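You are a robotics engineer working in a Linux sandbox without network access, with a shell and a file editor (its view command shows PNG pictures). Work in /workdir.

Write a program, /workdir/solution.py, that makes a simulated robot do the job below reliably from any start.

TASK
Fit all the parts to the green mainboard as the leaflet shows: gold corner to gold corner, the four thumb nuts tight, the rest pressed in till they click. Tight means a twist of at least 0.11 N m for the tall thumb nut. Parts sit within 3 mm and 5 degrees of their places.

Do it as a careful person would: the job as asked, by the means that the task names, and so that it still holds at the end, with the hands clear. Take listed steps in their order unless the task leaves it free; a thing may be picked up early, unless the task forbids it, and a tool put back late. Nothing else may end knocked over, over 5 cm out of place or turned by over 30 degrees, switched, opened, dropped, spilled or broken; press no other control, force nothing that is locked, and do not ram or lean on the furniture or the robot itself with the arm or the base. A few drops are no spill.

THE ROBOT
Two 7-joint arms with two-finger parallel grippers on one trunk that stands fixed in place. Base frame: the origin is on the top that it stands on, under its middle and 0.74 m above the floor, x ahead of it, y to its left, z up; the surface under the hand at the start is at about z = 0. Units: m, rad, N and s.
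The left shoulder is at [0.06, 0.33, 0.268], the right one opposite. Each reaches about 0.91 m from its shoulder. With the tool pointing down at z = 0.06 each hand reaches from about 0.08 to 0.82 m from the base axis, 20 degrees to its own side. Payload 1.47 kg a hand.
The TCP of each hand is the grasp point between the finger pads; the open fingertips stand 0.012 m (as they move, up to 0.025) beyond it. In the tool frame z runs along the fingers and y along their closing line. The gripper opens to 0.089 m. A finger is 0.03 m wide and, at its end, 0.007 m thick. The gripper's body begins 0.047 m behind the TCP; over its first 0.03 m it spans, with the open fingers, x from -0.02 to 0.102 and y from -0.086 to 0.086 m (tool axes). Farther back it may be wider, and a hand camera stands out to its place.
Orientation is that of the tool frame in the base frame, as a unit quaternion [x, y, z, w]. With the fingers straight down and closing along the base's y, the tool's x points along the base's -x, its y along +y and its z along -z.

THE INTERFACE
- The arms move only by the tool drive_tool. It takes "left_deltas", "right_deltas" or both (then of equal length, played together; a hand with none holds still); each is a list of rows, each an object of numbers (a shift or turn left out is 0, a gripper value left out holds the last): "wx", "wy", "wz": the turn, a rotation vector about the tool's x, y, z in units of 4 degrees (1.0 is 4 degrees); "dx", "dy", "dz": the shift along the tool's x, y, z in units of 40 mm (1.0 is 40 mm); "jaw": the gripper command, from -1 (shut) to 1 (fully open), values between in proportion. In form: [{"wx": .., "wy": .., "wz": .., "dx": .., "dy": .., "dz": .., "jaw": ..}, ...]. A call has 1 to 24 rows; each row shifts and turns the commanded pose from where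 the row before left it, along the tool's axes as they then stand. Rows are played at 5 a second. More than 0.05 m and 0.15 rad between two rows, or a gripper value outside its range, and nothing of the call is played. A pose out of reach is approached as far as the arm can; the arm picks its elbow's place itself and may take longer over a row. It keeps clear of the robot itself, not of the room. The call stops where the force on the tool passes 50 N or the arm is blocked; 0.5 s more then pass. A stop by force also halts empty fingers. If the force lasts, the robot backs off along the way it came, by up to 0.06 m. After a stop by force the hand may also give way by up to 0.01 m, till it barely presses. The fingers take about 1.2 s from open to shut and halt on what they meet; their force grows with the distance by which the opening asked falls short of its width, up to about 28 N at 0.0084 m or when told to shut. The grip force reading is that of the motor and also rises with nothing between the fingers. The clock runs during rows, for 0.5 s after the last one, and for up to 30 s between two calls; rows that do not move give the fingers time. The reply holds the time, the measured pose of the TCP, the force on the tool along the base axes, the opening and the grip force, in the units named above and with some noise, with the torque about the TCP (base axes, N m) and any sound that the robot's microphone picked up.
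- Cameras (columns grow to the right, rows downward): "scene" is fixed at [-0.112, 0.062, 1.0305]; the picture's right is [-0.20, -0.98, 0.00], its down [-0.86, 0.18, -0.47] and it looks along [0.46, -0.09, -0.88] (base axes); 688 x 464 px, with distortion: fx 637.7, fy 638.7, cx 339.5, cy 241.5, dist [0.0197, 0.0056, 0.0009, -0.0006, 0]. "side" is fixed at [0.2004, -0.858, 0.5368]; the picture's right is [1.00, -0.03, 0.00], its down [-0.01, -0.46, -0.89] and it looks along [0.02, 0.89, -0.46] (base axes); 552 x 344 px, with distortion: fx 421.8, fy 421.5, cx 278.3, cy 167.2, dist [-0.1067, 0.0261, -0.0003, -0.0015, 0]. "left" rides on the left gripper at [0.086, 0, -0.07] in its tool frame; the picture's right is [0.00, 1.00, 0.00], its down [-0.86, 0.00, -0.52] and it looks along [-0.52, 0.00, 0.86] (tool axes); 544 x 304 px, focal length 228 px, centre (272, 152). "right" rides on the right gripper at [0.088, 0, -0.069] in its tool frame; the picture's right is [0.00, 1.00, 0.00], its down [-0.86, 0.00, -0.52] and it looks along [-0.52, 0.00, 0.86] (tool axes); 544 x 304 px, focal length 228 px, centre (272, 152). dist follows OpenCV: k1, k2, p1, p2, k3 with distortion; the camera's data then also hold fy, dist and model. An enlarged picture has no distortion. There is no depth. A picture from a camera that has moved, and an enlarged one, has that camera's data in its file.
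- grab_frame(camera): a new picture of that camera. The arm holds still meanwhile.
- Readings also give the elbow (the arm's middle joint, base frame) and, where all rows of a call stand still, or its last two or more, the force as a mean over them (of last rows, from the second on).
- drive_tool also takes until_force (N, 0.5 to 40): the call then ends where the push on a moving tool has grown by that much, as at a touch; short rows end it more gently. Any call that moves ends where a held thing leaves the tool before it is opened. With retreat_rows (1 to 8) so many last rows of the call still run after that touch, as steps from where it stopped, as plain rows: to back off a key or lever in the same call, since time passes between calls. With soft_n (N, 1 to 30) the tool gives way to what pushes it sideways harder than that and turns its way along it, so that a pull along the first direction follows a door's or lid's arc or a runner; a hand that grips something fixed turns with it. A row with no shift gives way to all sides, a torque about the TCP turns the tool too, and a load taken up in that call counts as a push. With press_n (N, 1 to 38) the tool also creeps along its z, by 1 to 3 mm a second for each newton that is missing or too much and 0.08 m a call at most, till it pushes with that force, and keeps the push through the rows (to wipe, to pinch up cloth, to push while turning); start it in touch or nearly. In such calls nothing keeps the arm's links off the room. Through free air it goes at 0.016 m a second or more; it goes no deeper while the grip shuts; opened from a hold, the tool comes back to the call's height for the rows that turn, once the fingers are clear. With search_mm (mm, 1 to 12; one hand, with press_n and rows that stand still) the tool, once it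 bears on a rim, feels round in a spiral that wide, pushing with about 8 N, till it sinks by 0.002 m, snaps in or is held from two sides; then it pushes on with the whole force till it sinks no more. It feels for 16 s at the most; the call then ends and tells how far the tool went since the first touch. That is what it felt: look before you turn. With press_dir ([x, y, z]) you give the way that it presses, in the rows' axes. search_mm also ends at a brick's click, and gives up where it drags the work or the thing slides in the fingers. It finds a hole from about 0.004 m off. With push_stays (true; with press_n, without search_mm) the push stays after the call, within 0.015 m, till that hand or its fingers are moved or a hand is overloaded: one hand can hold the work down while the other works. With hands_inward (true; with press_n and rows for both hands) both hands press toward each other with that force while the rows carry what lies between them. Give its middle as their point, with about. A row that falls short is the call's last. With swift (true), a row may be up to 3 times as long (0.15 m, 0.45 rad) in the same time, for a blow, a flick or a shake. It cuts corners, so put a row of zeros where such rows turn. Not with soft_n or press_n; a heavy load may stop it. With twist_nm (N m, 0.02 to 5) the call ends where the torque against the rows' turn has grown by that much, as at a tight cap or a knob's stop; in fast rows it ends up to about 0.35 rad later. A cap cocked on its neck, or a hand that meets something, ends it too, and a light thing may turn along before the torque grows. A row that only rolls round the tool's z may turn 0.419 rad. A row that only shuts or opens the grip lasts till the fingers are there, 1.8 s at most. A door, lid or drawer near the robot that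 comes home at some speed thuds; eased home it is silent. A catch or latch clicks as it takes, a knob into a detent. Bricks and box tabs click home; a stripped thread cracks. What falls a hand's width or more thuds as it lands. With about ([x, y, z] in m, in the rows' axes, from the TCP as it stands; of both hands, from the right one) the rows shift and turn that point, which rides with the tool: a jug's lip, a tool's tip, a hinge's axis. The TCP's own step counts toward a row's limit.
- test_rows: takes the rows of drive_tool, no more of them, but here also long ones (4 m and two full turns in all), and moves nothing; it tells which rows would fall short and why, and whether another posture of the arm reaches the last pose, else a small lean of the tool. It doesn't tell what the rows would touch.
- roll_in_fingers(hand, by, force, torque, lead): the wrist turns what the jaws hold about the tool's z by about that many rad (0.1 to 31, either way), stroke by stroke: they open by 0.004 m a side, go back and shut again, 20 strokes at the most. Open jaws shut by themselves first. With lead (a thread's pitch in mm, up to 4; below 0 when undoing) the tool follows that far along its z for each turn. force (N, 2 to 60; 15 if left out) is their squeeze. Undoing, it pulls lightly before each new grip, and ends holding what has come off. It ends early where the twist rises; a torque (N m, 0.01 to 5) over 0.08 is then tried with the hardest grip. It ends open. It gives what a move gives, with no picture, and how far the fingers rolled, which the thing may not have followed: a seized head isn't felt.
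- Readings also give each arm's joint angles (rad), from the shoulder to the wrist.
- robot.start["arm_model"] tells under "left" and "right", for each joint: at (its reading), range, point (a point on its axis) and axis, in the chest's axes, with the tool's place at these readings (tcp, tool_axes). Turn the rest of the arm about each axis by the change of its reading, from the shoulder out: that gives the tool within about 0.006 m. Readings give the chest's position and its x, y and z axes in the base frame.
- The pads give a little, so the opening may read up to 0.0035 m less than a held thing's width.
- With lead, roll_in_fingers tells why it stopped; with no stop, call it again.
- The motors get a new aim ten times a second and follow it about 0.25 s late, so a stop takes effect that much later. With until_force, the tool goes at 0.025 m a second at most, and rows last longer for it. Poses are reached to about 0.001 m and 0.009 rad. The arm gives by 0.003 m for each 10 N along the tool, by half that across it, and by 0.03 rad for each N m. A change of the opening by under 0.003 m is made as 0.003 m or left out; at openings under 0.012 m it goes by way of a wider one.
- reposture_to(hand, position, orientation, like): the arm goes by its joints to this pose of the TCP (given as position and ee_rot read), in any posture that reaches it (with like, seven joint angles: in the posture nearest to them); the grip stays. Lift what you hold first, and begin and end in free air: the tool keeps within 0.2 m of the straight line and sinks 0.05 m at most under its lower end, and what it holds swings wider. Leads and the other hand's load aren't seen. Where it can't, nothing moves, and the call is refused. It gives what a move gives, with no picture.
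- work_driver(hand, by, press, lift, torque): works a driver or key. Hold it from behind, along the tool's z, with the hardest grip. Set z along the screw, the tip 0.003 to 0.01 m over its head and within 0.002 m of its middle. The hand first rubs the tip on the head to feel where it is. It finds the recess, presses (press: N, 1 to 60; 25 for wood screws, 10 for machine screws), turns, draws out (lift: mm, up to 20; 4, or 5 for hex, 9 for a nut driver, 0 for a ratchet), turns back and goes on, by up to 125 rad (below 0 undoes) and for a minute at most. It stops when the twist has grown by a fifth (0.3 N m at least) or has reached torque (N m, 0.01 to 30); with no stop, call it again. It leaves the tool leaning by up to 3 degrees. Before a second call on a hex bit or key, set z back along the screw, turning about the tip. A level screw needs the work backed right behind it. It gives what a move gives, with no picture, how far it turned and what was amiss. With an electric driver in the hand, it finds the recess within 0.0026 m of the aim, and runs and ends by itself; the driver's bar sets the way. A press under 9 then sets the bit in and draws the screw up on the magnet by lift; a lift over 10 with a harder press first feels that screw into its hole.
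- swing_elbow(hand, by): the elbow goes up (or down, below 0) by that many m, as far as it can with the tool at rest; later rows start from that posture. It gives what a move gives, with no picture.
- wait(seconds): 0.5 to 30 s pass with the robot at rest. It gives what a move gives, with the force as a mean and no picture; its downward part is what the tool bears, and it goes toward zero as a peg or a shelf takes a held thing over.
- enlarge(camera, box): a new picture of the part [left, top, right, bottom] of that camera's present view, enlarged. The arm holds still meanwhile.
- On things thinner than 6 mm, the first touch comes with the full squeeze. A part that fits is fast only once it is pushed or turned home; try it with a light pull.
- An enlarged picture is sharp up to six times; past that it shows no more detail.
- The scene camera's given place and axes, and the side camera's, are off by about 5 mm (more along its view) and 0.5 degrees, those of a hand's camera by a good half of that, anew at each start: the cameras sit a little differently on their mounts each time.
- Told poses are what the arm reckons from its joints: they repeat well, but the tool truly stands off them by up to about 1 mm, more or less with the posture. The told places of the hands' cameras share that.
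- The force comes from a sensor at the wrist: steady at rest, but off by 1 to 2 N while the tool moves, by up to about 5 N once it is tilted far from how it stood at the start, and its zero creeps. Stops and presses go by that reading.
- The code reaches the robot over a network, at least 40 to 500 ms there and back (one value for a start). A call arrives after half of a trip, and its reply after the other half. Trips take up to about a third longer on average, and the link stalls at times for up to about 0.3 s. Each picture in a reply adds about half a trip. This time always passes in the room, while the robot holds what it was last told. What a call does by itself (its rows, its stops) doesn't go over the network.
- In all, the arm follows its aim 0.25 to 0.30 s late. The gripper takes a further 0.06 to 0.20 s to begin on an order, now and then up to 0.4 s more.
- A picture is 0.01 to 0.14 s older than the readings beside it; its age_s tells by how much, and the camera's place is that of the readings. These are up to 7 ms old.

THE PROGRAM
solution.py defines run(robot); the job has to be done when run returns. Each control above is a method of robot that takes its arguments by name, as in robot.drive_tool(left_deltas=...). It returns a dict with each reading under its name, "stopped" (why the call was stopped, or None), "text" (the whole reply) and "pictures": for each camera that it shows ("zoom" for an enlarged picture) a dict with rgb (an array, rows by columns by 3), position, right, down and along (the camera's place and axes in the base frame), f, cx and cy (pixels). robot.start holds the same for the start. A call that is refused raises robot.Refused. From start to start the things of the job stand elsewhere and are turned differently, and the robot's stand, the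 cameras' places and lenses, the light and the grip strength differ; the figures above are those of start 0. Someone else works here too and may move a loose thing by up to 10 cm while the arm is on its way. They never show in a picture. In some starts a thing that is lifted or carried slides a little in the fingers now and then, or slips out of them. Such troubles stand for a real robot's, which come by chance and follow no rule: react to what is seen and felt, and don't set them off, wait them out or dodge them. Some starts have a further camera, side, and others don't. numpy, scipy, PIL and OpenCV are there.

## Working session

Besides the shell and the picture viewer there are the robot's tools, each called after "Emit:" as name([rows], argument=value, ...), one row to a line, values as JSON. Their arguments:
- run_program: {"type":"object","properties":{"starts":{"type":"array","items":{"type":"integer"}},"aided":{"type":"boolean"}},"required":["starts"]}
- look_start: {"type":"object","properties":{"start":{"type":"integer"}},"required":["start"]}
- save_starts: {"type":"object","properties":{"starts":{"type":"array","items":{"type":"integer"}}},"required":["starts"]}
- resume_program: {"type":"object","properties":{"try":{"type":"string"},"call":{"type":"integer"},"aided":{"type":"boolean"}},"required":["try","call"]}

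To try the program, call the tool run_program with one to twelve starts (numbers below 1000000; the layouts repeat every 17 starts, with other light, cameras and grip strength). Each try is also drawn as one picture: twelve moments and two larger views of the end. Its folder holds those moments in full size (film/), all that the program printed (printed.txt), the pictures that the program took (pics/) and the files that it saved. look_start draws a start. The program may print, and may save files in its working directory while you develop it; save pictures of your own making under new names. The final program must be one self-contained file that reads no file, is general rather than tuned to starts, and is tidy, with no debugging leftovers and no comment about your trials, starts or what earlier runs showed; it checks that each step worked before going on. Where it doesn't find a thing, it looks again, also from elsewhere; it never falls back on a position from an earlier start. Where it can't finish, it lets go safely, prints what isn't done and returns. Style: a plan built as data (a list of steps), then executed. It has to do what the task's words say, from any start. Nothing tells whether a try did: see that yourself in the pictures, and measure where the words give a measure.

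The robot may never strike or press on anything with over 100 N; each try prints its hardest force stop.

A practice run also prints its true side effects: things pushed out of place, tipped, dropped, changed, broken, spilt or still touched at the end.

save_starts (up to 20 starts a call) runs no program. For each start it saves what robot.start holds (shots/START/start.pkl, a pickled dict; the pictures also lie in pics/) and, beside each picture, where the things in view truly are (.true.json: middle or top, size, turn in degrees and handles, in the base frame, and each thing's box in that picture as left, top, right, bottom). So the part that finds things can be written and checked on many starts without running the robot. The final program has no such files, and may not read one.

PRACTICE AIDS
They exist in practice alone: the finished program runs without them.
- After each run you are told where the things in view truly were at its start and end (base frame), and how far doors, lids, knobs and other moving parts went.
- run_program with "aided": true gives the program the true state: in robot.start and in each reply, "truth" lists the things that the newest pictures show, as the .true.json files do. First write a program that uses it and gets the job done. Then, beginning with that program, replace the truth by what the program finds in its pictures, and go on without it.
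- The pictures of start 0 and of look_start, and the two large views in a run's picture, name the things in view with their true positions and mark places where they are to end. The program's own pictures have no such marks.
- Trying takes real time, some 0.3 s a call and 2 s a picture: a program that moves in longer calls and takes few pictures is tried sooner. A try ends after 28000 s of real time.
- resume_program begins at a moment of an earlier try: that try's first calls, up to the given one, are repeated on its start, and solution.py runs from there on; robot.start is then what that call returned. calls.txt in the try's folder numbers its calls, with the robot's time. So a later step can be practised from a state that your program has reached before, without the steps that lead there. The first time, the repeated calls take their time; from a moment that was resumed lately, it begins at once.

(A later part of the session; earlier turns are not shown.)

```bash
cd /workdir && cat src/30* src/40*
```

```text
# ---------------------------------------------------------------------------
# Pictures, and fitting solid models to them
# ---------------------------------------------------------------------------

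# For each colour: its hue and the tolerance on that, then its range of saturation and of brightness.
COLOURS = {
    "red": (357, 16, 0.42, 1.1, 0.06, 1.1), "orange": (24, 9, 0.45, 1.1, 0.20, 1.1),
    "copper": (21, 16, 0.22, 1.1, 0.08, 1.1), "gold": (40, 14, 0.26, 1.1, 0.13, 1.1),
    "yellow": (49, 9, 0.42, 1.1, 0.20, 1.1), "green": (135, 35, 0.20, 1.1, 0.06, 1.1),
    "blue": (218, 16, 0.46, 1.1, 0.06, 1.1), "purple": (263, 20, 0.31, 1.1, 0.12, 1.1),
    "white": (0, 360, -0.1, 0.22, 0.34, 1.1), "metal": (0, 360, -0.1, 0.24, 0.16, 1.1),
    "black": (0, 360, -0.1, 1.1, -0.1, 0.29)}
SQUARE = np.ones((3, 3), np.uint8)


def likeness(hsv, colour):
    """How well each pixel agrees with the named colour, from 0 to 1."""
    hue, tolerance, dull, vivid, dark, bright = COLOURS[colour]
    h, s, v = np.moveaxis(hsv, -1, 0)
    margins = ((tolerance - np.abs((h - hue + 180) % 360 - 180)) / 8, (s - dull) / 0.12,
               (vivid - s) / 0.12, (v - dark) / 0.1, (bright - v) / 0.1)
    return np.clip(0.5 + np.minimum.reduce(margins), 0, 1)


def slopes(rgb, blur):
    """The colour gradients of a picture, scaled so that its grain stays under about 1."""
    tone = cv2.GaussianBlur((rgb.astype(np.float32) / 255) ** 0.75, (0, 0), blur)
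    gx, gy = cv2.Sobel(tone, -1, 1, 0), cv2.Sobel(tone, -1, 0, 1)
    size = np.sqrt(dot(gx[::3, ::3], gx[::3, ::3]) + dot(gy[::3, ::3], gy[::3, ::3]))
    grain = 2.2 * np.percentile(np.r_[size[size > 0], 0], 30) + 0.012
    return gx / grain, gy / grain


def sample(image, pixels):
    pixels = pixels.astype(np.float32)
    return cv2.remap(image, pixels[..., 0], pixels[..., 1], cv2.INTER_LINEAR)


def hidden(points, eye, things):
    """Whether any of the posed shapes stands between each point and the eye."""
    result, middle = np.zeros(len(points), bool), points.mean(0)
    if things:
        sight = eye - middle
        towards = np.array([T[:3, :3] @ shape.centre + T[:3, 3] for shape, T in things]) - middle
        aside = towards - np.clip(towards @ sight / (sight @ sight), 0, 1)[:, None] * sight
        for (shape, T), room in zip(things, length(aside) - length(points - middle).max()):
            if room < shape.radius:
                result |= shape.hides((points - T[:3, 3]) @ T[:3, :3], (eye - T[:3, 3]) @ T[:3, :3])
    return result


class View:
    """A picture without distortion; T is its camera's pose (x right, y down, z ahead)."""

    def __init__(self, rgb, T, f, cx, cy):
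        self.rgb, self.T, self.f, self.c = np.ascontiguousarray(rgb), T, f, np.array([cx, cy])
        self.size = np.array(rgb.shape[1::-1])
        self.screens = []

    @property
    def eye(self):
        return self.T[:3, 3]

    @cached_property
    def slopes(self):
        return slopes(self.rgb, 1.1)

    @cached_property
    def hsv(self):
        return cv2.cvtColor(cv2.GaussianBlur(self.rgb.astype(np.float32) / 255, (0, 0), 1.0),
                            cv2.COLOR_RGB2HSV)

    def project(self, points):
        q = (points - self.eye) @ self.T[:3, :3]
        return self.c + self.f * q[..., :2] / np.maximum(q[..., 2:], 1.0)

    def cast(self, points, z):
        """Where the lines of sight through the points meet the level z."""
        rays = points - self.eye
        return self.eye + rays * ((z - self.eye[2]) / rays[..., 2:])

    def scale(self, point):
        """Pixels for each mm at that point."""
        return self.f / max((point - self.eye) @ self.T[:3, 2], 1.0)

    def shows(self, points, others=()):
        """Whether each point is in the picture, and not behind a gripper or one of the others."""
        uv = self.project(points)
        seen = ((uv > 3) & (uv < self.size - 4)).all(-1)
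        if seen.any():
            lifted = (points + 1.5 * unit(self.eye - points))[seen]
            seen[seen] = ~hidden(lifted, self.eye, (*self.screens, *others))
        return seen

    def looks(self, points, colour):
        """How well the picture agrees with the colour at each point."""
        columns, rows = np.clip(self.project(points), 0, self.size - 1).round().astype(int).T
        return likeness(self.hsv[rows, columns], colour)

    def edge_strength(self, pixels, normals):
        """How strong an edge with these normals is at these pixels (n by m by 2)."""
        gx, gy = (sample(g, pixels) for g in self.slopes)
        nx, ny = normals.astype(np.float32).T[:, :, None, None]
        across, along = gx * nx + gy * ny, gy * nx - gx * ny
        return length(across) - 1.2 * length(along)


class Tracing:
    """The edges of a shape that a picture should show, and where it does show edges."""

    def __init__(self, view, shape, T, others, most):
        local, tangent, weight = shape.outline(apply(inverse(T), view.eye), most)
        points = apply(T, local)
        self.view, self.scale = view, view.scale(apply(T, shape.centre))
        along = view.project(apply(T, local + tangent)) - view.project(points)
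        weight = weight * np.minimum(length(along) / self.scale, 1)
        keep = view.shows(points, others) & (weight > 0.1)
        self.local, self.tangent, self.weight = local[keep], tangent[keep], weight[keep]
        self.whole = weight.sum() + 1e-9

    def match(self, T, reach):
        """For each point the best edge within reach: its offset, quality and plane of sight."""
        view, sigma = self.view, max(reach * self.scale, 1.5)
        if not len(self.local):
            return np.zeros(0), np.zeros(0), np.zeros((0, 3))
        uv = view.project(apply(T, self.local))
        along = unit(view.project(apply(T, self.local + self.tangent)) - uv)
        normal = along[:, ::-1] * [-1, 1]
        stride = max(1.0, sigma / 6)
        n = int(np.ceil(2.2 * sigma / stride))
        steps = np.arange(-n, n + 1) * stride
        line = uv[:, None] + steps[:, None] * normal[:, None]
        g = sum(view.edge_strength(line + s * along[:, None], normal) for s in (-1.5, 1.5)) / 2
        inner = g[:, 1:-1]
        peak = (inner >= g[:, :-2]) & (inner > g[:, 2:]) & (inner > 0.7)
        worth = peak * np.sqrt(np.clip(inner, 0, 30)) * np.exp(-0.5 * (steps[1:-1] / sigma) ** 2)
        rows, best = np.arange(len(g)), worth.argmax(1) + 1
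        a, b, c = g[rows, best - 1], g[rows, best], g[rows, best + 1]
        between = np.clip(0.5 * (a - c) / np.minimum(a - 2 * b + c, -1e-6), -0.5, 0.5)
        offset = steps[best] + stride * between
        quality = peak[rows, best - 1] * np.clip((b - 0.4) / 2.0, 0, 1)
        planes = unit(np.c_[view.f * normal, dot(view.c - uv, normal) - offset])
        return offset, quality, planes @ view.T[:3, :3].T

    def agreement(self, T):
        """The weighted number of points that lie on an edge."""
        offset, quality, _ = self.match(T, 0.5)
        near = np.exp(-0.5 * (offset / max(0.5 * self.scale, 1.1)) ** 2)
        return (self.weight * quality * near).sum()


def fit(shape, T, views, spread, reaches=(2.0, 1.2, 0.7, 0.4), others=(), pivot=None, most=260):
    """Move the shape from T till its edges lie on those of the pictures.

    Spread is how far it is likely to be off, in mm and degrees, along the pivot's axes.
    """
    pivot = pose(None, apply(T, shape.centre)) if pivot is None else pivot
    from_pivot, axes = inverse(pivot) @ T, pivot[:3, :3]
    stiffness = 1 / (np.asarray(spread) * np.repeat([1, np.pi / 180], 3)) ** 2
    v, traced = np.zeros(6), np.full(6, np.inf)
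    for reach in reaches:
        if np.abs((v - traced) * np.repeat([1, 50], 3)).max() > 3:
            tracings, traced = [Tracing(view, shape, T, others, most) for view in views], v
        matches = [tracing.match(T, reach) for tracing in tracings]
        for _ in range(2):
            H, g = np.diag(stiffness), stiffness * v
            for t, (_, quality, planes) in zip(tracings, matches):
                points = apply(T, t.local)
                miss = dot(points - t.view.eye, planes)
                J = np.c_[planes @ axes, np.cross(points - apply(pivot, v[:3]), planes) @ axes]
                noise = max(0.2, 0.5 / t.scale)
                w = 40 * t.weight * quality / t.whole / noise ** 2 / (1 + (2 * miss / reach) ** 2)
                H, g = H + (J.T * w) @ J, g + (J.T * w) @ miss
            v = v - np.linalg.solve(H, g)
            T = pivot @ step_pose(v) @ from_pivot
    return T


def judge(shape, T, views, others=()):
    """How well the pictures bear out the shape at T: by edges, by colours, and the share seen."""
    edges, colours, seen = np.zeros(2), np.zeros(2), 0.0
    for view in views:
        tracing = Tracing(view, shape, T, others, 300)
        edges += tracing.agreement(T), tracing.weight.sum()
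        seen += tracing.weight.sum() / tracing.whole / len(views)
        points, names, weight = shape.patches(apply(inverse(T), view.eye), 150)
        points = apply(T, points)
        weight = weight * view.shows(points, others)
        for name in set(names):
            k = names == name
            colours += weight[k] @ view.looks(points[k], name), weight[k].sum()
    return edges[0] / (edges[1] + 1), colours[0] / (colours[1] + 0.5), seen


def merit(shape, T, views, others=()):
    """The judgement as one number: 0 for nothing there, 1 for a perfect match.

    A pose that would explain only a small patch of the pictures counts for less.
    """
    edges, colours, seen = judge(shape, T, views, others)
    bulk = np.mean([shape.bulk(apply(inverse(T), view.eye)) for view in views])
    return edges * np.sqrt(colours) * min(1.0, seen / 0.6) * bulk


class Chart:
    """A picture redrawn on a level square, for trying a shape at all its cells at once."""

    def __init__(self, view, centre, half, pitch):
        self.view, self.centre, self.pitch = view, np.asarray(centre, float), pitch
        self.middle = int(half / pitch)
        x, y = np.meshgrid(*[np.arange(-self.middle, self.middle + 1) * pitch] * 2)
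        grid = self.centre + np.stack([x, y, 0 * x], -1)
        blur = 0.4 * pitch * view.scale(self.centre) + 0.1
        rgb = sample(cv2.GaussianBlur(view.rgb, (0, 0), blur), view.project(grid))
        self.hsv = cv2.cvtColor(rgb.astype(np.float32) / 255, cv2.COLOR_RGB2HSV)
        gx, gy = slopes(rgb, 0.6)
        xx, xy, yy = dot(gx, gx), dot(gx, gy), dot(gy, gy)
        size = np.sqrt(xx + yy)
        self.angle = np.arctan2(2 * xy, xx - yy) / 2
        self.strength = np.clip((size - 1) / 4, 0, 1) * (size > 0.8 * cv2.dilate(size, SQUARE))
        self.ground = view.cast(grid[::2, ::2], 0)
        self.shown = np.ones(self.ground.shape[:2], bool)
        self.cover([])

    def cover(self, things):
        """Leave out what these things hide."""
        self.shown &= self.view.shows(self.ground, things)
        self.open = cv2.erode(cv2.resize(self.shown.astype(np.uint8), self.angle.shape), SQUARE)
        self.layers = {}
        return self

    def cells(self, points):
        flat = self.view.cast(points, self.centre[2]) - self.centre
        return np.round(np.clip(flat[:, :2] / self.pitch, -9999, 9999)).astype(np.int32)

    def layer(self, key):
        """The evidence at each cell for a colour, or for an edge in one of eight directions."""
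        if key not in self.layers:
            if key in COLOURS:
                layer = np.where(self.open, likeness(self.hsv, key), 0.2) - 0.5
            else:
                along = np.maximum(np.cos(2 * self.angle - key * np.pi / 4), 0) ** 2
                along = (along * self.strength * self.open).astype(np.float32)
                wide = cv2.dilate(along, SQUARE)
                layer = 0.3 * along + 0.7 * wide - 0.5 * cv2.blur(wide, (11, 11))
            self.layers[key] = layer.astype(np.float32)
        return self.layers[key]

    def total(self, cells, keys, weights):
        """For each cell, the weighted sum of the keyed layers at these offsets from it."""
        n = len(self.open)
        result = np.zeros((n, n), np.float32)
        weights = weights / (weights.sum() + 1e-9)
        for (x, y), key, w in zip(cells.tolist(), keys.tolist(), weights.tolist()):
            if max(abs(x), abs(y)) < n:
                to = result[max(-y, 0):n - max(y, 0), max(-x, 0):n - max(x, 0)]
                layer = self.layer(key)[max(y, 0):n + min(y, 0), max(x, 0):n + min(x, 0)]
                cv2.scaleAdd(layer, w, to, to)
        return result

    def places(self, shape, T, count=1, detail=70):
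        """Slide the shape over the level from T; the scores and poses of its best places."""
        eye, level = apply(inverse(T), self.view.eye), self.centre[2]
        local, tangent, weight = shape.outline(eye, detail)
        a, b = (self.view.cast(apply(T, p), level) for p in (local, local + tangent))
        across = np.round(np.arctan2((b - a)[:, 0], (a - b)[:, 1]) * 8 / np.pi).astype(int) % 8
        weight = weight * np.minimum(length(b - a), 1)
        score = self.total(self.cells(a), across, weight)
        points, names, weight = shape.patches(eye, detail // 2)
        score += 0.5 * self.total(self.cells(apply(T, points)), names, weight)
        score *= shape.bulk(eye)
        depth = (apply(T, shape.centre) - self.view.eye)[2] / (level - self.view.eye[2])
        found = []
        for _ in range(count):
            _, best, _, cell = cv2.minMaxLoc(score)
            found.append((best, shift(*(np.array(cell) - self.middle) * self.pitch * depth) @ T))
            cv2.circle(score, cell, int(0.3 * shape.radius / self.pitch), -1, -1)
        return found

    def search(self, shape, poses, count=1, detail=70):
        """The best places for all of the poses, the best first."""
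        return sorted((place for T in poses for place in self.places(shape, T, count, detail)),
                      key=lambda place: -place[0])
# ---------------------------------------------------------------------------
# The things. In the board's frame x runs to the right, y away from the reader
# of its print and z up from the bench. A part's origin is the middle of its foot.
# ---------------------------------------------------------------------------

PCB_TOP = 28.0
CORNERS = [(i, j) for i in (-1, 1) for j in (-1, 1)]
CPU_AT = np.array([31.0, -40.0])
STUDS = [CPU_AT + (34 * i, 29 * j) for i, j in CORNERS]
MEMORY_SLOTS = [(x, -38.0) for x in (-33, -57, -81, -105)]


def socket(x, y, wide, deep, top, colour, wall=1.3):
    return frame(x, y, wide, deep, wall, PCB_TOP, top, colour)


def cpu_guides():
    x, y = CPU_AT
    return [block(x + i * a, y + j * b, wide, deep, PCB_TOP, 35.1,
                  "gold" if i == j == -1 else "black") for i, j in CORNERS
            for a, b, wide, deep in ((17.25, 21.5, 10.7, 2.2), (21.5, 17.25, 2.2, 10.7))]


def fins(count, wide, deep, thickness, z0, z1, colour):
    ends = (wide - thickness) / 2
    return [block(x, 0, thickness, deep, z0, z1, colour) for x in np.linspace(-ends, ends, count)]


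BOARD = Shape(
    [box(-120.5, 123.5, -110, 110, 26.4, PCB_TOP, "green"),
     block(*CPU_AT, 31, 31, PCB_TOP, 32.2, "gold"), rod(9.5, 58, 20, PCB_TOP, 32.6, "metal"),
     box(83, 109, 92.8, 102, PCB_TOP, 38.4, "black"),
     box(103.4, 124.5, -74, -40, PCB_TOP, 41.5, "blue")]
    + [box(103.4, 124.5, y0, y1, PCB_TOP, top, "metal")
       for y0, y1, top in ((-17.2, 2, 55), (-38.3, -22.3, 44.5), (-96, -80, 55))]
    + socket(-100, 94, 15.2, 7.9, 35.7, "white") + socket(-100, 56, 21.5, 8.3, 35.7, "orange")
    + socket(5, 94, 17.2, 9.7, 38.7, "yellow") + socket(51, 97, 18.4, 9.3, 35.7, "purple")
    + socket(75, 64, 40.7, 7.9, 36.4, "black") + socket(37, 27, 90.7, 8, 36.5, "blue")
    + socket(-51, 66, 44.3, 34.3, 33.3, "black") + socket(31, -98, 62.2, 16.5, 33.3, "black")
    + [block(*at, 7.6, 139.8, PCB_TOP, 34.9, "black") for at in MEMORY_SLOTS] + cpu_guides()
    + [rod(*at, d, z0, z1, "metal") for at in STUDS
       for d, z0, z1 in ((8, PCB_TOP, 39.75), (5, 39.75, 53.35))]
    + [block(85.1, y, 8.3, 8.3, PCB_TOP, 34.8, "black") for y in range(-78, 0, 12)]
    + [rod(95.9, y, 6, PCB_TOP, 35.6, "metal") for y in range(-78, 0, 12)], step=4)

# The mat that carries the board, with its tray and the parts' holders.
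MAT = Shape([box(-316, 324, -125, 125, 0, 10)])
TRAY = Shape([box(-127, 130, -119, 119, 10, 26)])
HOLDERS = Shape(
    [block(1.5 + 135 * i, 108 * j, 7, 36, 10, 24) for i, j in CORNERS]
    + [block(1.5 + 119 * i, 123.5 * j, 26, 5, 10, 24) for i, j in CORNERS]
    + [block(x, y, wide, deep, 10, top) for x, y, wide, deep, top in (
        (172.3, 85.4, 29, 16, 18.6), (217.3, 85.4, 26, 17, 18.8), (260.4, 85.4, 24.5, 17.2, 21.6),
        (302.1, 85.4, 23, 15.8, 18.3), (-243.4, 50, 104, 21, 19), (-233.4, 95.9, 54, 21, 19),
        (196, -24.7, 49, 9, 17), (196, -84.1, 49, 9, 17), (-289.9, -79.7, 22, 22, 22))]
    + [block(-163 - 28 * k, -48, 12.5, 140, 10, 17.7) for k in range(4)]
    + [rod(x, y, 4.6, 10, 19.7) for x in (263.6, 307.6) for y in (-34.4, -84.4)])

# The room that the things beside the mat take up: a box of rags, a glove and another job.
NEIGHBOURS = Shape(
    [box(342, 540, 3, 272, 0, 97), box(365, 515, 30, 245, 0, 140), box(-500, -338, -90, 70, 0, 45),
     box(540, 1200, 20, 350, 0, 400), box(520, 1200, -300, 20, 0, 130)])

LEAFLET = Shape([box(-210, 210, 0, 3, 0, 297, "white")], step=12)
LEAFLET_LEAN = turn(X, -29)

# The room that is kept clear of as long as the leaflet, the parts or the bench are not yet seen.
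LEAFLET_ROOM = Shape([box(-320, 330, y, 420, 0, top) for y, top in ((135, 90), (185, 180), (235, 270))])
PARTS_ROOM = Shape([box(-400, 400, -200, 200, 0, 60)])
UNSEEN = Shape([box(140, 900, -900, 900, 0, 150), box(460, 900, -900, 900, 0, 300)])


@dataclass(eq=False)
class Kind:
    """A kind of part.

    Each grip is a solid and the axis along which the jaws span it. Each rest is a direction
    of the part that can point up as it lies. Mouth is the height at which it meets its socket.
    Symmetry is the number of ways round that it fits, or 0 for any. Guises is the number of
    ways round that look alike but for its last solid, a coloured mark.
    """
    name: str
    colour: str
    solids: list
    grips: list
    rests: list
    mouth: float
    symmetry: int = 2
    bulk: list = None
    mass: float = 0.02
    guises: int = 1

    @cached_property
    def shape(self):
        """As the cameras see it."""
        size = Shape(self.solids).radius
        return Shape(self.solids, step=float(np.clip(size / 16, 1.2, 3.5)))

    @cached_property
    def body(self):
        """As the fingers meet it."""
        return Shape(self.bulk or self.solids)

    @property
    def pitch(self):
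        """The size of the cells in which to search for it."""
        return 1.2 if self.shape.radius < 35 else 2.0

    @lru_cache(None)
    def stances(self, leaning):
        """Poses in which it can rest on the level 0 over the origin, or also lean there."""
        lean = min(25, 800 / self.shape.radius)
        leans = [np.eye(3)] + [rotation(axis, lean) for axis in (X, -X, Y, -Y) if leaning]
        poses = []
        for up, R in itertools.product(unit(self.rests), leans):
            T = pose(R @ Rotation.align_vectors([Z], [up])[0].as_matrix()) @ shift(*-self.shape.centre)
            T[2, 3] -= apply(T, self.body.wire)[:, 2].min()
            ways = self.symmetry if abs(up[2]) > 0.99 else 1
            poses += [turn(Z, yaw) @ T for yaw in range(0, 360 // (ways or 4), 10 if ways else 45)]
        return np.array(poses)


def module(name, colour, plug, wide, deep, height, mouth):
    case = block(0, 0, wide, deep, plug[2], height, colour)
    pins = block(0, 0, *plug[:2], 0, plug[2], "black")
    middle = 0.41 * plug[2] + 0.59 * height
    label = block(0, 0, 15.2, deep + 0.1, middle - 4.5, middle + 4.5)
    grips = [(case, 1), (case, 0), (block(0, 0, *plug[:2], 0, height), 2)]
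    return Kind(name, colour, [pins, case, label], grips, [Z, Y, X], mouth, bulk=[pins, case])


def heat_sink(name, colour, count, wide, deep, height, mass):
    whole = block(0, 0, wide, deep, 0, height, colour)
    return Kind(name, colour, [block(0, 0, wide, deep, 0, 5.5, colour)]
                + fins(count, wide, deep, 1.6, 5.5, height, colour),
                [(whole, 1), (whole, 0), (whole, 2)], [Z, Y, -Z] + [X] * (wide < 50), 33.3,
                bulk=[whole], mass=mass)


PROCESSOR = Kind(
    "processor", "metal",
    [block(0, 0, 38, 38, 0, 1.5, "green"), block(0, 0, 32.4, 32.4, 1.5, 5, "metal"),
     box(-15.9, -10.9, -15.9, -10.9, 4.9, 5.06, "gold")],
    [(block(0, 0, 38, 38, 0, 5), axis) for axis in (0, 1)], [Z, -Z], 35.1, symmetry=1,
    bulk=[block(0, 0, 38, 38, 0, 5)], guises=4)
BLUE_SINK = heat_sink("blue heat sink", "blue", 11, 40, 30, 19, 0.03)
NARROW_SINK = heat_sink("narrow heat sink", "metal", 16, 58, 12, 22, 0.03)
COPPER_SINK = Kind(
    "copper heat sink", "copper",
    [block(0, 0, 84, 76, 4, 7, "copper"), block(0, 0, 32, 32, 0, 4, "copper")]
    + fins(15, 50, 75, 1.2, 7, 29, "copper")
    + [rod(34 * i, 29 * j, 6.2, 6.95, 7.05) for i, j in CORNERS],
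    [(block(0, 0, 50, 75, 7, 29), 0), (block(0, 0, 50, 75, 7, 29), 1)], [Z, -Z, Y], 49.4, mass=0.36,
    bulk=[block(0, 0, 84, 76, 4, 7), block(0, 0, 32, 32, 0, 4), block(0, 0, 50, 75, 7, 29)])
NUT = Kind(
    "thumb nut", "metal",
    [rod(0, 0, 10.6, 0, 2, "metal"), rod(0, 0, 9.1, 2, 27.5, "metal"),
     rod(0, 0, 19.6, 27.5, 42, "metal")],
    [(rod(0, 0, 20, 28, 42), 0), (rod(0, 0, 11, 0, 28), 0), (block(0, 0, 8, 8, 0, 42), 2)],
    [X + 0.16 * Z, Z, -Z], 53.35, symmetry=0, mass=0.03,
    bulk=[rod(0, 0, 20, 28, 42), rod(0, 0, 11, 0, 28)])
MEMORY = Kind(
    "memory stick", "red",
    [block(0, 0, 1.4, 133, 0, 31), block(0, 0, 6.6, 128.5, 6.8, 31.7, "red"),
     box(-3.35, 3.35, -51.5, 7.6, 12.3, 25), box(-3.36, 3.36, 38.3, 58.3, 19.2, 31.76, "white")],
    [(block(0, 0, 6.8, 128, 7, 32), 0), (block(0, 0, 1.4, 128, 0, 32), 2)], [Z, X, -X], 34.9,
    symmetry=1, guises=2, bulk=[block(0, 0, 1.4, 133, 0, 31), block(0, 0, 6.8, 128.5, 6.8, 32)])
SECURITY = module("security module", "purple", (13, 4, 7), 18.7, 9.6, 31, 35.7)
KEY = module("licence key", "yellow", (12, 4.5, 10.5), 18, 9, 46, 38.7)
BOOT = module("boot module", "orange", (16, 3, 7), 25.8, 9, 39, 35.7)
BEEPER = Kind(
    "beeper", "white",
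    [block(0, 0, 10, 2.6, 0, 7, "black"), rod(0, 0, 15.9, 7, 21.8, "white"),
     rod(0, 0, 2.7, 21.75, 21.85)],
    [(rod(0, 0, 16, 7, 22), 0), (block(0, 0, 10, 1.9, 0, 22), 2)], [Z, X, Y, X + Y, X - Y, -Z], 35.7)
GRAPHICS = Kind(
    "graphics card", "blue",
    [block(0, 0, 84.5, 1.6, 0, 7.5, "gold"), box(-61, 86.5, -0.8, 0.8, 7.5, 61.4, "black"),
     box(-58, 58.8, -6.5, 6.5, 9, 61.4, "black"), box(-45, 48.3, -7.5, 7.5, 53.7, 61.9, "blue"),
     box(72, 86.5, -2.5, 7.3, 15, 30.6, "metal"), box(72, 86.5, -2.5, 7.3, 37, 53.7, "metal"),
     box(86.5, 87.5, -3, 14.8, 7.5, 69.6, "metal"), box(87.5, 96.5, -3, 14.8, 68.6, 69.6, "metal")],
    [(box(-45, 48, -7.5, 7.5, 40, 62), 1), (box(-42, 42, -0.8, 0.8, 0, 62), 2)], [Z, Y, -Y], 36.5,
    symmetry=1, mass=0.15)
NETWORK = Kind(
    "network card", "green",
    [block(0, 0, 34.6, 1.6, 0, 7.5), box(-34, 48, -0.8, 0.8, 7.5, 51.4, "green"),
     box(-23.9, 8, -4.9, 4.9, 15.9, 49.2, "metal"), box(48, 49, -2.9, 15, 7.5, 59.5, "metal"),
     box(49, 58, -2.9, 15, 58.5, 59.5, "metal")]
    + [box(12, 22.8, -3.6, 3.6, z, z + 13, "black") for z in (16.5, 34)]
    + [box(27, 48, -5, 5, z, z + 16, "metal") for z in (13.8, 32.6)],
    [(box(-24, 8, -5, 5, 16, 49), 1), (box(-17, 17, -0.8, 0.8, 0, 51.4), 2),
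     (box(-34, -18, -0.8, 0.8, 7.5, 51.4), 2)], [Z, Y, -Y], 36.4, symmetry=1, mass=0.04)


# The kinds that are easiest to tell come first, so that they are not taken for the others.
KINDS = [COPPER_SINK, GRAPHICS, MEMORY, NETWORK, BLUE_SINK, KEY, BOOT, SECURITY, PROCESSOR, BEEPER,
         NARROW_SINK, NUT]


@dataclass(frozen=True)
class Step:
    """Fit one part of this kind at this seat on the board, and fasten it in this way.

    It is only laid in, pushed till it clicks, laid in and then pressed, or screwed down.
    """
    kind: Kind
    seat: tuple
    fastening: str


PLAN = [
    Step(PROCESSOR, (*CPU_AT, 31.2), "press"),
    Step(BLUE_SINK, (-51, 66, 29), "click"),
    Step(NARROW_SINK, (31, -98, 29), "click"),
    Step(COPPER_SINK, (*CPU_AT, 36.3), "lay"),
    *[Step(NUT, (*STUDS[k], 43.6), "screw") for k in (0, 3, 1, 2)],
    *[Step(MEMORY, (*at, 29), "click") for at in MEMORY_SLOTS],
    Step(SECURITY, (51, 97, 28.8), "click"),
    Step(KEY, (5, 94, 28.8), "click"),
    Step(BEEPER, (-100, 94, 28.8), "click"),
    Step(BOOT, (-100, 56, 28.8), "click"),
    Step(GRAPHICS, (37, 27, 29), "click"),
    Step(NETWORK, (75, 64, 29), "click"),
]
```

```bash
cd /workdir && cat src/50* src/60* src/62*
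```

```text
# ---------------------------------------------------------------------------
# What is known of the bench, and moving the hands over it
# ---------------------------------------------------------------------------

CLEARANCE = 14.0
WALL = 700.0
FLOOR = 40.0
STANDOFF = 55.0
NO_TOOL = np.zeros((0, 4))
WAITING_PLACES = ((340, 420, 380, 20), (190, 600, 400, 65), (40, 640, 400, 95))
JOINT_WEIGHTS = np.array([1.0, 1.0, 0.7, 0.7, 0.35, 0.35, 0.2])


class Setback(Exception):
    """Something did not go as planned, and the step has to be taken up afresh."""


@dataclass(eq=False)
class Part:
    kind: Kind
    pose: np.ndarray
    step: Step = None
    fast: bool = False

    @property
    def centre(self):
        return apply(self.pose, self.kind.shape.centre)


class Bench:
    """The robot's last readings, and the things that have been seen on the bench."""

    def __init__(self, robot):
        self.robot, self.reply = robot, robot.start
        self.cameras = robot.start["pictures"]
        self.board = None
        self.camera_error = np.eye(4)
        self.fixtures = [(TRUNK, np.eye(4))]
        self.parts, self.mirages, self.traces = [], [], []
        self.clicks = 0
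        self.hands = [Hand(self, side) for side in SIDES]
        self.rng = np.random.default_rng(0)

    def call(self, control, **arguments):
        try:
            reply = getattr(self.robot, control)(**arguments)
        except self.robot.Refused as refusal:
            raise Setback(f"the robot refused {control}: {refusal}") from None
        self.reply = {**self.reply, **reply}
        self.clicks += any(line.startswith("heard") and ("snap" in line or "click" in line)
                           for line in reply["text"].splitlines())
        for hand in self.hands:
            if hand.held:
                hand.held.pose = hand.pose @ hand.hold
        return reply

    def furnish(self, board, leaflet):
        self.board = board
        self.fixtures = [(TRUNK, np.eye(4)), leaflet] + [
            (shape, board) for shape in (BOARD, TRAY, MAT, HOLDERS, NEIGHBOURS)]

    def things(self, but=()):
        return self.fixtures + [(p.kind.body, p.pose) for p in self.parts if p not in but]

    def loose(self, kind=None):
        return [p for p in self.parts if p.step is None and kind in (None, p.kind)]

    def missing(self, kind):
        return sum(s.kind is kind for s in PLAN) - sum(p.kind is kind for p in self.parts)

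    def lose(self, part):
        """Forget the part, but for the place at which to look for it first."""
        self.parts.remove(part)
        self.traces.append(apply(inverse(self.board), part.centre)[:2])

    def level(self, point):
        """The height on which a thing would lie at this point."""
        x, y, _ = apply(inverse(self.board), point)
        under = [shape.high[2] + 2 for shape in (MAT, TRAY) if shape.distance(np.array([x, y, 10])) <= 0]
        return max(under, default=0)


def moved_balls(T, shape):
    return np.c_[apply(T, shape.balls[:, :3]), shape.balls[:, 3]]


def apart(centres, radii, other_centres, other_radii):
    """For each set of spheres, its least distance from the other spheres."""
    squares = (dot(centres, centres)[..., None] + dot(other_centres, other_centres)[..., None, :]
               - 2 * centres @ other_centres.swapaxes(-1, -2))
    return (np.sqrt(np.abs(squares)) - radii[:, None] - other_radii).min((-1, -2))


class Hand:
    """One arm with its gripper and camera. Its aim is the pose that it was last told."""

    def __init__(self, bench, side):
        self.bench, self.side = bench, side
        self.bias = np.zeros(3)
        self.camera_error = np.eye(4)
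        self.held, self.hold, self.span = None, None, 0.0
        self.aim = self.pose

    def reading(self, name):
        return np.array(self.bench.reply[f"{self.side}_{name}"], float)

    @property
    def other(self):
        return self.bench.hands[1 - SIDES.index(self.side)]

    @property
    def pose(self):
        return pose(Rotation.from_quat(self.reading("ee_rot")).as_matrix(),
                    1000 * self.reading("position") + self.bias)

    @property
    def joints(self):
        return self.reading("joint angles")

    @property
    def width(self):
        return 1000 * float(self.reading("grip_width"))

    @property
    def tool_balls(self):
        """Spheres round the gripper and what it holds, in the tool's frame."""
        rows = gripper(self.width).balls
        return np.vstack([rows, moved_balls(self.hold, self.held.kind.body)]) if self.held else rows

    @property
    def shoulder(self):
        """The spheres round that part of the arm which stays in place."""
        return tuple(column[:2] for column in self.balls(self.joints, NO_TOOL))

    def balls(self, joints, tool=None):
        """Centres and radii of spheres round the arm and its tool."""
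        tool = self.tool_balls if tool is None else tool
        frames = link_poses(self.side, joints)
        links = frames[..., ARM_BALLS[:, 0].astype(int), :3, :]
        centres = (links[..., :3] @ ARM_BALLS[:, 1:4, None])[..., 0] + links[..., 3]
        ends = tool[:, :3] @ frames[..., 6, :3, :3].swapaxes(-1, -2) + frames[..., 6, None, :3, 3]
        return np.concatenate([centres, ends], -2), np.r_[ARM_BALLS[:, 4], tool[:, 3]]

    def balls_at(self, *postures):
        """The spheres for all of these postures together."""
        return tuple(np.concatenate(column) for column in zip(*map(self.balls, postures)))

    def screens(self):
        """The shapes with which the arm and its gripper can stand in a camera's way."""
        links = Shape([rod(x, y, 1.7 * r, z - 0.8 * r, z + 0.8 * r)
                       for (x, y, z), r in zip(*self.balls(self.joints, NO_TOOL))])
        return [(links, np.eye(4)), (gripper(self.width), self.pose)]

    def clearance(self, joints, tool=None, partner=None, floor=0.0):
        """How much room each posture leaves; partner is the other arm's spheres."""
        centres, radii = self.balls(joints, tool)
        points, size = centres[:, FOREARM], radii[FOREARM]
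        room = np.minimum.reduce([nearness(points, self.bench.things([self.held]), size + 2 * CLEARANCE),
                                  points[..., 2] - floor, WALL - points[..., 0]])
        return np.minimum.reduce([
            (room - size).min(1), apart(centres, radii, *(partner or self.other.balls(self.other.joints))),
            apart(centres[:, WRIST], radii[WRIST], centres[:, UPPER_ARM], radii[UPPER_ARM])])

    def posture(self, T, near=None, tool=None, partner=None, room=CLEARANCE / 2):
        """The best free posture that puts the tool at T, and its cost; None if there is none."""
        q = postures(self.side, shift(*-self.bias) @ T, 90, 0.15)
        start = self.joints if near is None else near
        cost = strain(q) + (0.04 if near is None else 6.0) * (((q - start) * JOINT_WEIGHTS) ** 2).sum(1)
        best = np.argsort(cost)[:30:2] if near is None else np.argsort(cost)[:4]
        if not len(best):
            return None
        free = self.clearance(q[best], tool, partner)
        cost = np.where(free > room, cost[best] + np.maximum(1.5 * CLEARANCE - free, 0) / 20, np.inf)
        return (q[best[cost.argmin()]], cost.min()) if cost.min() < 8 else None

    def gate(self, T, joints, way, tool=None, partner=None):
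        """The nearest pose from T along the way at which the tool is in free air, and its posture."""
        for reach in range(0, 101, 20):
            P = shift(*reach * way) @ T
            found = self.posture(P, joints, tool, partner, room=5)
            if found:
                return P, found[0]
        return None

    def route(self, goal, effort=120, partner=None):
        """Postures that lead clear of everything from the present one to the goal, or None."""
        start = self.joints
        ends = link_poses(self.side, np.array([start, goal]))[:, 6]
        lowest = min((centres[:, 2] - radii).min() for centres, radii in map(self.balls, (start, goal)))
        floor = np.clip(lowest - CLEARANCE, 0, FLOOR)
        room = partial(self.clearance, partner=partner, floor=floor)
        slack = room(np.array([start, goal])) - 1

        def passable(a, b):
            way = np.linspace(a, b, 4 + int(45 * np.abs((b - a) * JOINT_WEIGHTS).sum()))
            tool = link_poses(self.side, way)[:, 6]
            gone = np.linalg.norm(tool[:, None, :3, 3] - ends[:, :3, 3], axis=-1)
            needed = np.minimum(CLEARANCE, (slack + 0.12 * gone).min(1))
            return (room(way) > needed).all()

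        if passable(start, goal):
            return [goal]
        if not effort:
            return None
        nodes = [start, goal]
        for q, T in ((start, ends[0]), (goal, ends[1])):
            for move in ((0, 0, 40), (0, 0, 100), (0, 0, 200), -70 * T[:3, 2], (-80, 0, 60)):
                found = self.posture(shift(*move) @ T, q, partner=partner)
                nodes += [found[0]] if found else []
        blends = self.bench.rng.random((120, 1)) * (goal - start) + start + self.bench.rng.normal(
            (0, -0.3, 0, 0, 0, 0, 0), 0.35, (120, 7))
        blends = blends[((blends > JOINT_LOW + 0.1) & (blends < JOINT_HIGH - 0.1)).all(1)]
        nodes = np.vstack([nodes, blends[room(blends) > CLEARANCE][:24] if len(blends) else blends])
        lengths = np.linalg.norm((nodes[:, None] - nodes) * JOINT_WEIGHTS, axis=-1) + 0.3
        lengths[0, 1] = lengths[1, 0] = 0
        checked = set()
        for _ in range(effort):
            before = dijkstra(lengths, indices=1, return_predecessors=True)[1]
            path = [0]
            while before[path[-1]] >= 0:
                path.append(before[path[-1]])
            if len(path) == 1:
                break
            for edge in zip(path, path[1:]):
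                if edge not in checked and not passable(*nodes[list(edge)]):
                    lengths[edge] = lengths[edge[::-1]] = 0
                    break
                checked.add(edge)
            else:
                return list(nodes[path[1:]])
        return None

    def swing(self, goal, T=None):
        """Go straight by the joints, in stretches that keep the tool near its line."""
        way = np.linspace(self.joints, goal, 15)
        tool = link_poses(self.side, way)[:, 6]
        p = tool[:, :3, 3]
        if (np.linalg.norm(p - np.linspace(p[0], p[-1], 15), axis=1).max() > 110
                or p[:, 2].min() < min(p[0, 2], p[-1, 2]) - 25
                or np.abs((goal - way[0])[:6]).max() > 1.7):
            self.swing(way[7])
            return self.swing(goal, T)
        told = tool[-1] if T is None else shift(*-self.bias) @ T
        reply = self.bench.call(
            "reposture_to", hand=self.side, position=(told[:3, 3] / 1000).tolist(),
            orientation=Rotation.from_matrix(told[:3, :3]).as_quat().tolist(), like=goal.tolist())
        self.settle(reply, shift(*self.bias) @ told)
        if reply["stopped"]:
            raise Setback(f"the {self.side} arm was stopped: {reply['stopped']}")

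    def travel(self, T, joints, route=None):
        """Go through free air to the pose T, in the given posture."""
        route = route or self.route(joints)
        if route is None:
            raise Setback(f"no free way for the {self.side} arm")
        for q in route[:-1]:
            self.swing(q)
        self.swing(route[-1], T)

    def settle(self, reply, aim):
        """Note where a move has left the hand, and whether it still has its load."""
        self.aim = self.pose if reply["stopped"] else aim
        log(self, reply, aim)  # DEV
        if self.held and ("left the tool" in (reply["stopped"] or "") or self.width < 0.5 * self.span):
            part, self.held = self.held, None
            self.bench.lose(part)
            raise Setback(f"the {part.kind.name} slipped out of the fingers")

    def slide(self, T, step=12.0, rest=2, **options):
        """Move the tool along a straight line to T."""
        twist = rotvec(self.aim[:3, :3].T @ T[:3, :3])
        way = T[:3, 3] - self.aim[:3, 3]
        count = max(min(np.linalg.norm(way) / step, 24 - rest), np.linalg.norm(twist) / 0.05, 1)
        count = min(int(np.ceil(count)), 24 - rest)
        rows, R = [], self.aim[:3, :3]
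        for _ in range(count):
            values = np.r_[R.T @ way / 40, np.degrees(twist) / 4] / count
            rows.append(dict(zip(("dx", "dy", "dz", "wx", "wy", "wz"), values.tolist())))
            R = R @ Rotation.from_rotvec(twist / count).as_matrix()
        reply = self.bench.call("drive_tool", **{f"{self.side}_deltas": rows + [{}] * rest}, **options)
        self.settle(reply, T)
        return reply

    def set_opening(self, width):
        jaw = float(np.clip(2 * width / FULL_OPENING - 1, -1, 1))
        self.settle(self.bench.call("drive_tool", **{f"{self.side}_deltas": [{"jaw": jaw}]}), self.aim)

    def enter(self, T, joints, way):
        """Travel to the nearest free pose along the way from T; an idle other arm makes room."""
        other = self.other
        for place in range(len(WAITING_PLACES)):
            gate = self.gate(T, joints, way, partner=None if other.held else other.shoulder)
            if gate and not other.held:
                other.stand_by(self.balls_at(joints, gate[1]), place)
            route = gate and self.route(gate[1])
            if route:
                return self.travel(*gate, route)
        raise Setback(f"no room for the {self.side} hand to come near")

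    def advance(self, T, **options):
        """Slide to T, ready to stop at a touch; tell whether the tool got there."""
        if distance(self.aim, T) > 0.1 or angle_between(self.aim, T) > 0.1:
            self.slide(T, **{"step": 4.0, "until_force": 7.0, **options})
        return distance(self.pose, T) < 3

    def withdraw(self, least, way=None):
        """Back off along the way or the fingers, at least so far, into free air."""
        way = -self.pose[:3, 2] if way is None else way
        T = shift(*least * way) @ self.aim
        self.slide((self.gate(T, self.joints, way) or (T,))[0], step=8.0, rest=0)

    def let_go(self, opening):
        self.held = None
        self.set_opening(opening)
        self.withdraw(STANDOFF)

    def stand_by(self, partner=None, first=0):
        """Take the arm out of the way, to its own side."""
        s = 1 if self.side == "left" else -1
        for x, y, z, yaw in WAITING_PLACES[first:]:
            T = shift(x, s * y, z) @ turn(Z, s * yaw) @ turn(X, 180)
            found = self.posture(T, partner=partner, room=2 * CLEARANCE - 1)
            if found:
                return None if distance(self.pose, T) < 20 else self.travel(T, found[0])
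        raise Setback(f"no place for the {self.side} arm to wait")
# ---------------------------------------------------------------------------
# Taking pictures
# ---------------------------------------------------------------------------

def camera_view(picture, error=np.eye(4), bias=(0, 0, 0)):
    R = Rotation.from_matrix(np.stack([picture[k] for k in ("right", "down", "along")], 1))
    T = pose(R.as_matrix(), 1000 * np.array(picture["position"]) + bias)
    return View(picture["rgb"], T @ error, picture["f"], picture["cx"], picture["cy"])


def photograph(bench, hand, point=None, size=None):
    """An enlarged picture that is size high at the point, by a hand's camera or from above."""
    name = hand.side if hand else "scene"
    error, bias = (hand.camera_error, hand.bias) if hand else (bench.camera_error, np.zeros(3))
    whole = camera_view(bench.cameras[name], error)
    if hand:
        whole.T = hand.pose @ LENS @ error
    corner, extent = np.zeros(2), whole.size.astype(float)
    if point is not None:
        extent *= np.clip(size * whole.scale(point) / extent[1], 1 / 6, 1)
        corner = np.clip(whole.project(point) - extent / 2, 0, whole.size - extent)
    bounds = np.floor(10 * np.r_[corner, corner + extent]) / 10
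    reply = bench.call("enlarge", camera=name, box=bounds.tolist())
    view = camera_view(reply["pictures"]["zoom"], error, bias)
    for h in bench.hands:
        view.screens += [(fingers(h.width), h.pose)] if h is hand else h.screens()
    dump(view, hand)  # DEV
    return view


def find_view(hand, target, size, earlier=(), slant=25, but=(), reach=175.0, partner=None):
    """Move the hand's camera to where it sees the target points best.

    The line of sight is to lean by about slant degrees and to differ from the earlier views'.
    """
    bench, point = hand.bench, target.mean(0)
    things = bench.things(but) + hand.other.screens()
    tool = np.vstack([gripper(FULL_OPENING).balls, fingers(0).balls])

    def viewing(azimuth, lean, stretch):
        far = max(reach, 1.6 * size) * stretch
        off_axis = 34 - np.degrees(np.arctan(size / 2 / far))
        sight = rotation(Y, -off_axis) @ Z
        R = rotation(Z, azimuth) @ rotation(Y, lean - off_axis) @ rotation(X, 180)
        T = pose(R, point - R @ (LENS[:3, 3] + far * sight))
        overlap = max([R @ sight @ unit(point - E[:3, 3]) for E in earlier], default=0)
        cost = abs(lean - slant) / 25 + max(55 - np.degrees(np.arccos(overlap)), 0) / 9 + stretch
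        yield cost
        found = hand.posture(T, tool=tool, partner=partner, room=CLEARANCE)
        if found:
            eye = apply(T, LENS[:3, 3])
            cost += found[1] + 7 * hidden(target + 2 * unit(eye - target), eye, things).mean()
            for effort, extra in ((0, 0.0), (40, 1.0)):
                yield cost + extra
                route = hand.route(found[0], effort)
                if route:
                    yield SimpleNamespace(cost=cost + extra, T=T, route=route)

    best = choose((viewing(azimuth + bench.rng.uniform(-5, 5), lean, stretch)
                   for azimuth in range(0, 360, 30) for lean in (12, 25, 40, 55, 70)
                   for stretch in (1, 1.45)), 25)
    if best is None:
        raise Setback(f"the {hand.side} camera cannot get a view")
    say('VIEW', hand.side, f'{best.cost:.1f}', len(best.route))  # DEV
    hand.travel(best.T, best.route[-1], best.route)


def look(hand, target, size, earlier=(), slant=25, but=()):
    find_view(hand, target, size, [view.T for view in earlier], slant, but)
    return photograph(hand.bench, hand, target.mean(0), size)
# ---------------------------------------------------------------------------
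# Finding the board, and squaring the cameras up with it
# ---------------------------------------------------------------------------

def board_from_above(view):
    """The pose of the board in a picture of the whole bench, or None."""
    chart = Chart(view, (330, 0, PCB_TOP), 520, 3.0)
    _, T = chart.search(BOARD, [shift(330) @ turn(Z, a) for a in range(0, 360, 4)], detail=200)[0]
    T = fit(BOARD, T, [view], (10, 10, 0.01, 0.01, 0.01, 3), (4, 3, 2, 1.5), most=600)
    edges, colours, seen = judge(BOARD, T, [view])
    return T if edges > 0.4 and colours > 0.35 and seen > 0.8 else None


def leaflet_from_above(view, board):
    """The pose of the leaflet that stands behind the board, or None."""
    chart = Chart(view, apply(board, (0, 260, 120)), 330, 3.0).cover([(MAT, board)])
    stances = [board @ shift(0, 190) @ turn(Z, a) @ LEAFLET_LEAN for a in range(-20, 21, 2)]
    fits = []
    for _, T in chart.search(LEAFLET, stances, 2, detail=160)[:12]:
        foot = view.cast(T[:3, 3], 0)
        fits.append(fit(LEAFLET, pose(T[:3, :3], foot), [view], (10, 10, 0.1, 0.7, 0.1, 3),
                        (4, 3, 2, 1.5), pivot=pose(board[:3, :3], foot)))
    best = max(fits, key=lambda T: judge(LEAFLET, T, [view])[0])
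    return best if judge(LEAFLET, best, [view])[0] > 0.5 else None


def looked_at(view, z):
    return view.cast(view.eye + view.T[:3, :3] @ np.r_[(view.size / 2 - view.c) / view.f, 1], z)


def board_in(view, guess, near):
    """The pose of the board as one picture has it; near tells that the guess is close."""
    point = looked_at(view, PCB_TOP)
    if not near:
        guess = Chart(view, point, 130, 1.5).search(BOARD, [guess], detail=500)[0][1]
    return fit(BOARD, guess, [view], (4, 4, 6, 0.6, 0.6, 0.6),
               (3, 2, 1.2, 0.8, 0.5, 0.3)[2 * near:], pivot=pose(None, point), most=900)


def square_up(shots, board):
    """From each hand's pictures of the board: its camera's error, its bias, and the board's pose."""
    def unpack(x):
        return ([(step_pose(v[:6]), v[6:]) for v in x[:18].reshape(2, 9)],
                board @ step_pose([x[18], x[19], 0, 0, 0, x[20]]))

    def correction(x, k, view):
        error, bias = unpack(x)[0][k]
        return shift(*bias) @ view.T @ error @ inverse(view.T)

    def misses(x):
        rows = [x[:18] / np.tile([3, 3, 3, 0.008, 0.008, 0.008, 0.6, 0.6, 0.45], 2)]
        for (k, view), T, point in zip(views, seen, points):
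            D = correction(x, k, view) @ T @ inverse(unpack(x)[1])
            rows.append(np.r_[(apply(D, point) - point) / 0.3, rotvec(D[:3, :3]) / 0.002])
        return np.concatenate(rows)

    views = [(k, view) for k, own in enumerate(shots) for view in own]
    points = [looked_at(view, PCB_TOP) for _, view in views]
    x = np.zeros(21)
    for near in (False, True, True):
        seen = [board_in(view, inverse(correction(x, k, view)) @ unpack(x)[1], near) for k, view in views]
        x = least_squares(misses, x, loss="soft_l1", x_scale="jac").x
    say('CAL', np.sqrt((misses(x)[18:].reshape(-1,6)**2).mean(0))*[.3,.3,.3,.115,.115,.115], x[6:9], x[15:18], x[:3], x[9:12])  # DEV
    if np.median(np.abs(misses(x))) > 1.5:
        raise Setback("the hand cameras' pictures of the board do not agree")
    return unpack(x)


def get_bearings(bench):
    """Find the board and what stands round it, and square all the cameras up with the board."""
    for hand in bench.hands:
        hand.slide(shift(z=max(400 - hand.pose[2, 3], 0)) @ hand.aim, step=30, rest=0)
    bench.fixtures = [(TRUNK, np.eye(4)), (UNSEEN, np.eye(4))]
    for place in range(len(WAITING_PLACES)):
        for hand in bench.hands:
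            hand.stand_by(first=place)
        above = photograph(bench, None)
        board = board_from_above(above)
        leaflet = None if board is None else leaflet_from_above(above, board)
        if leaflet is not None:
            break
    if board is None:
        raise Setback("the mainboard is not to be seen")
    behind = (LEAFLET_ROOM, board) if leaflet is None else (LEAFLET, leaflet)
    bench.furnish(board, behind)
    bench.fixtures.append((PARTS_ROOM, board))
    shots = [[], []]
    for hand, views in zip(bench.hands, shots):
        for size, slant, x, y in ((250, 15, 0, 0), (130, 40, 30, -20), (130, 25, 0, 50),
                                  (130, 40, 30, -20), (130, 25, 0, 0)):
            views.append(look(hand, apply(board, [(x, y, 65)]), size, views, slant))
        hand.stand_by()
    errors, true_board = square_up(shots, board)
    for hand, (error, bias) in zip(bench.hands, errors):
        hand.camera_error, hand.bias = hand.camera_error @ error, hand.bias + bias
        hand.aim = shift(*bias) @ hand.aim
    closer = photograph(bench, None, apply(board, (0, 0, PCB_TOP)), 260)
    amend = true_board @ inverse(
        fit(BOARD, board, [above, closer], (5, 5, 10, 0.6, 0.6, 0.6), (2, 1.2, 0.8, 0.5), most=900))
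    bench.camera_error = bench.camera_error @ inverse(above.T) @ amend @ above.T
    above.T = amend @ above.T
    leaflet = leaflet_from_above(above, true_board)
    bench.furnish(true_board, behind if leaflet is None else (LEAFLET, leaflet))
```

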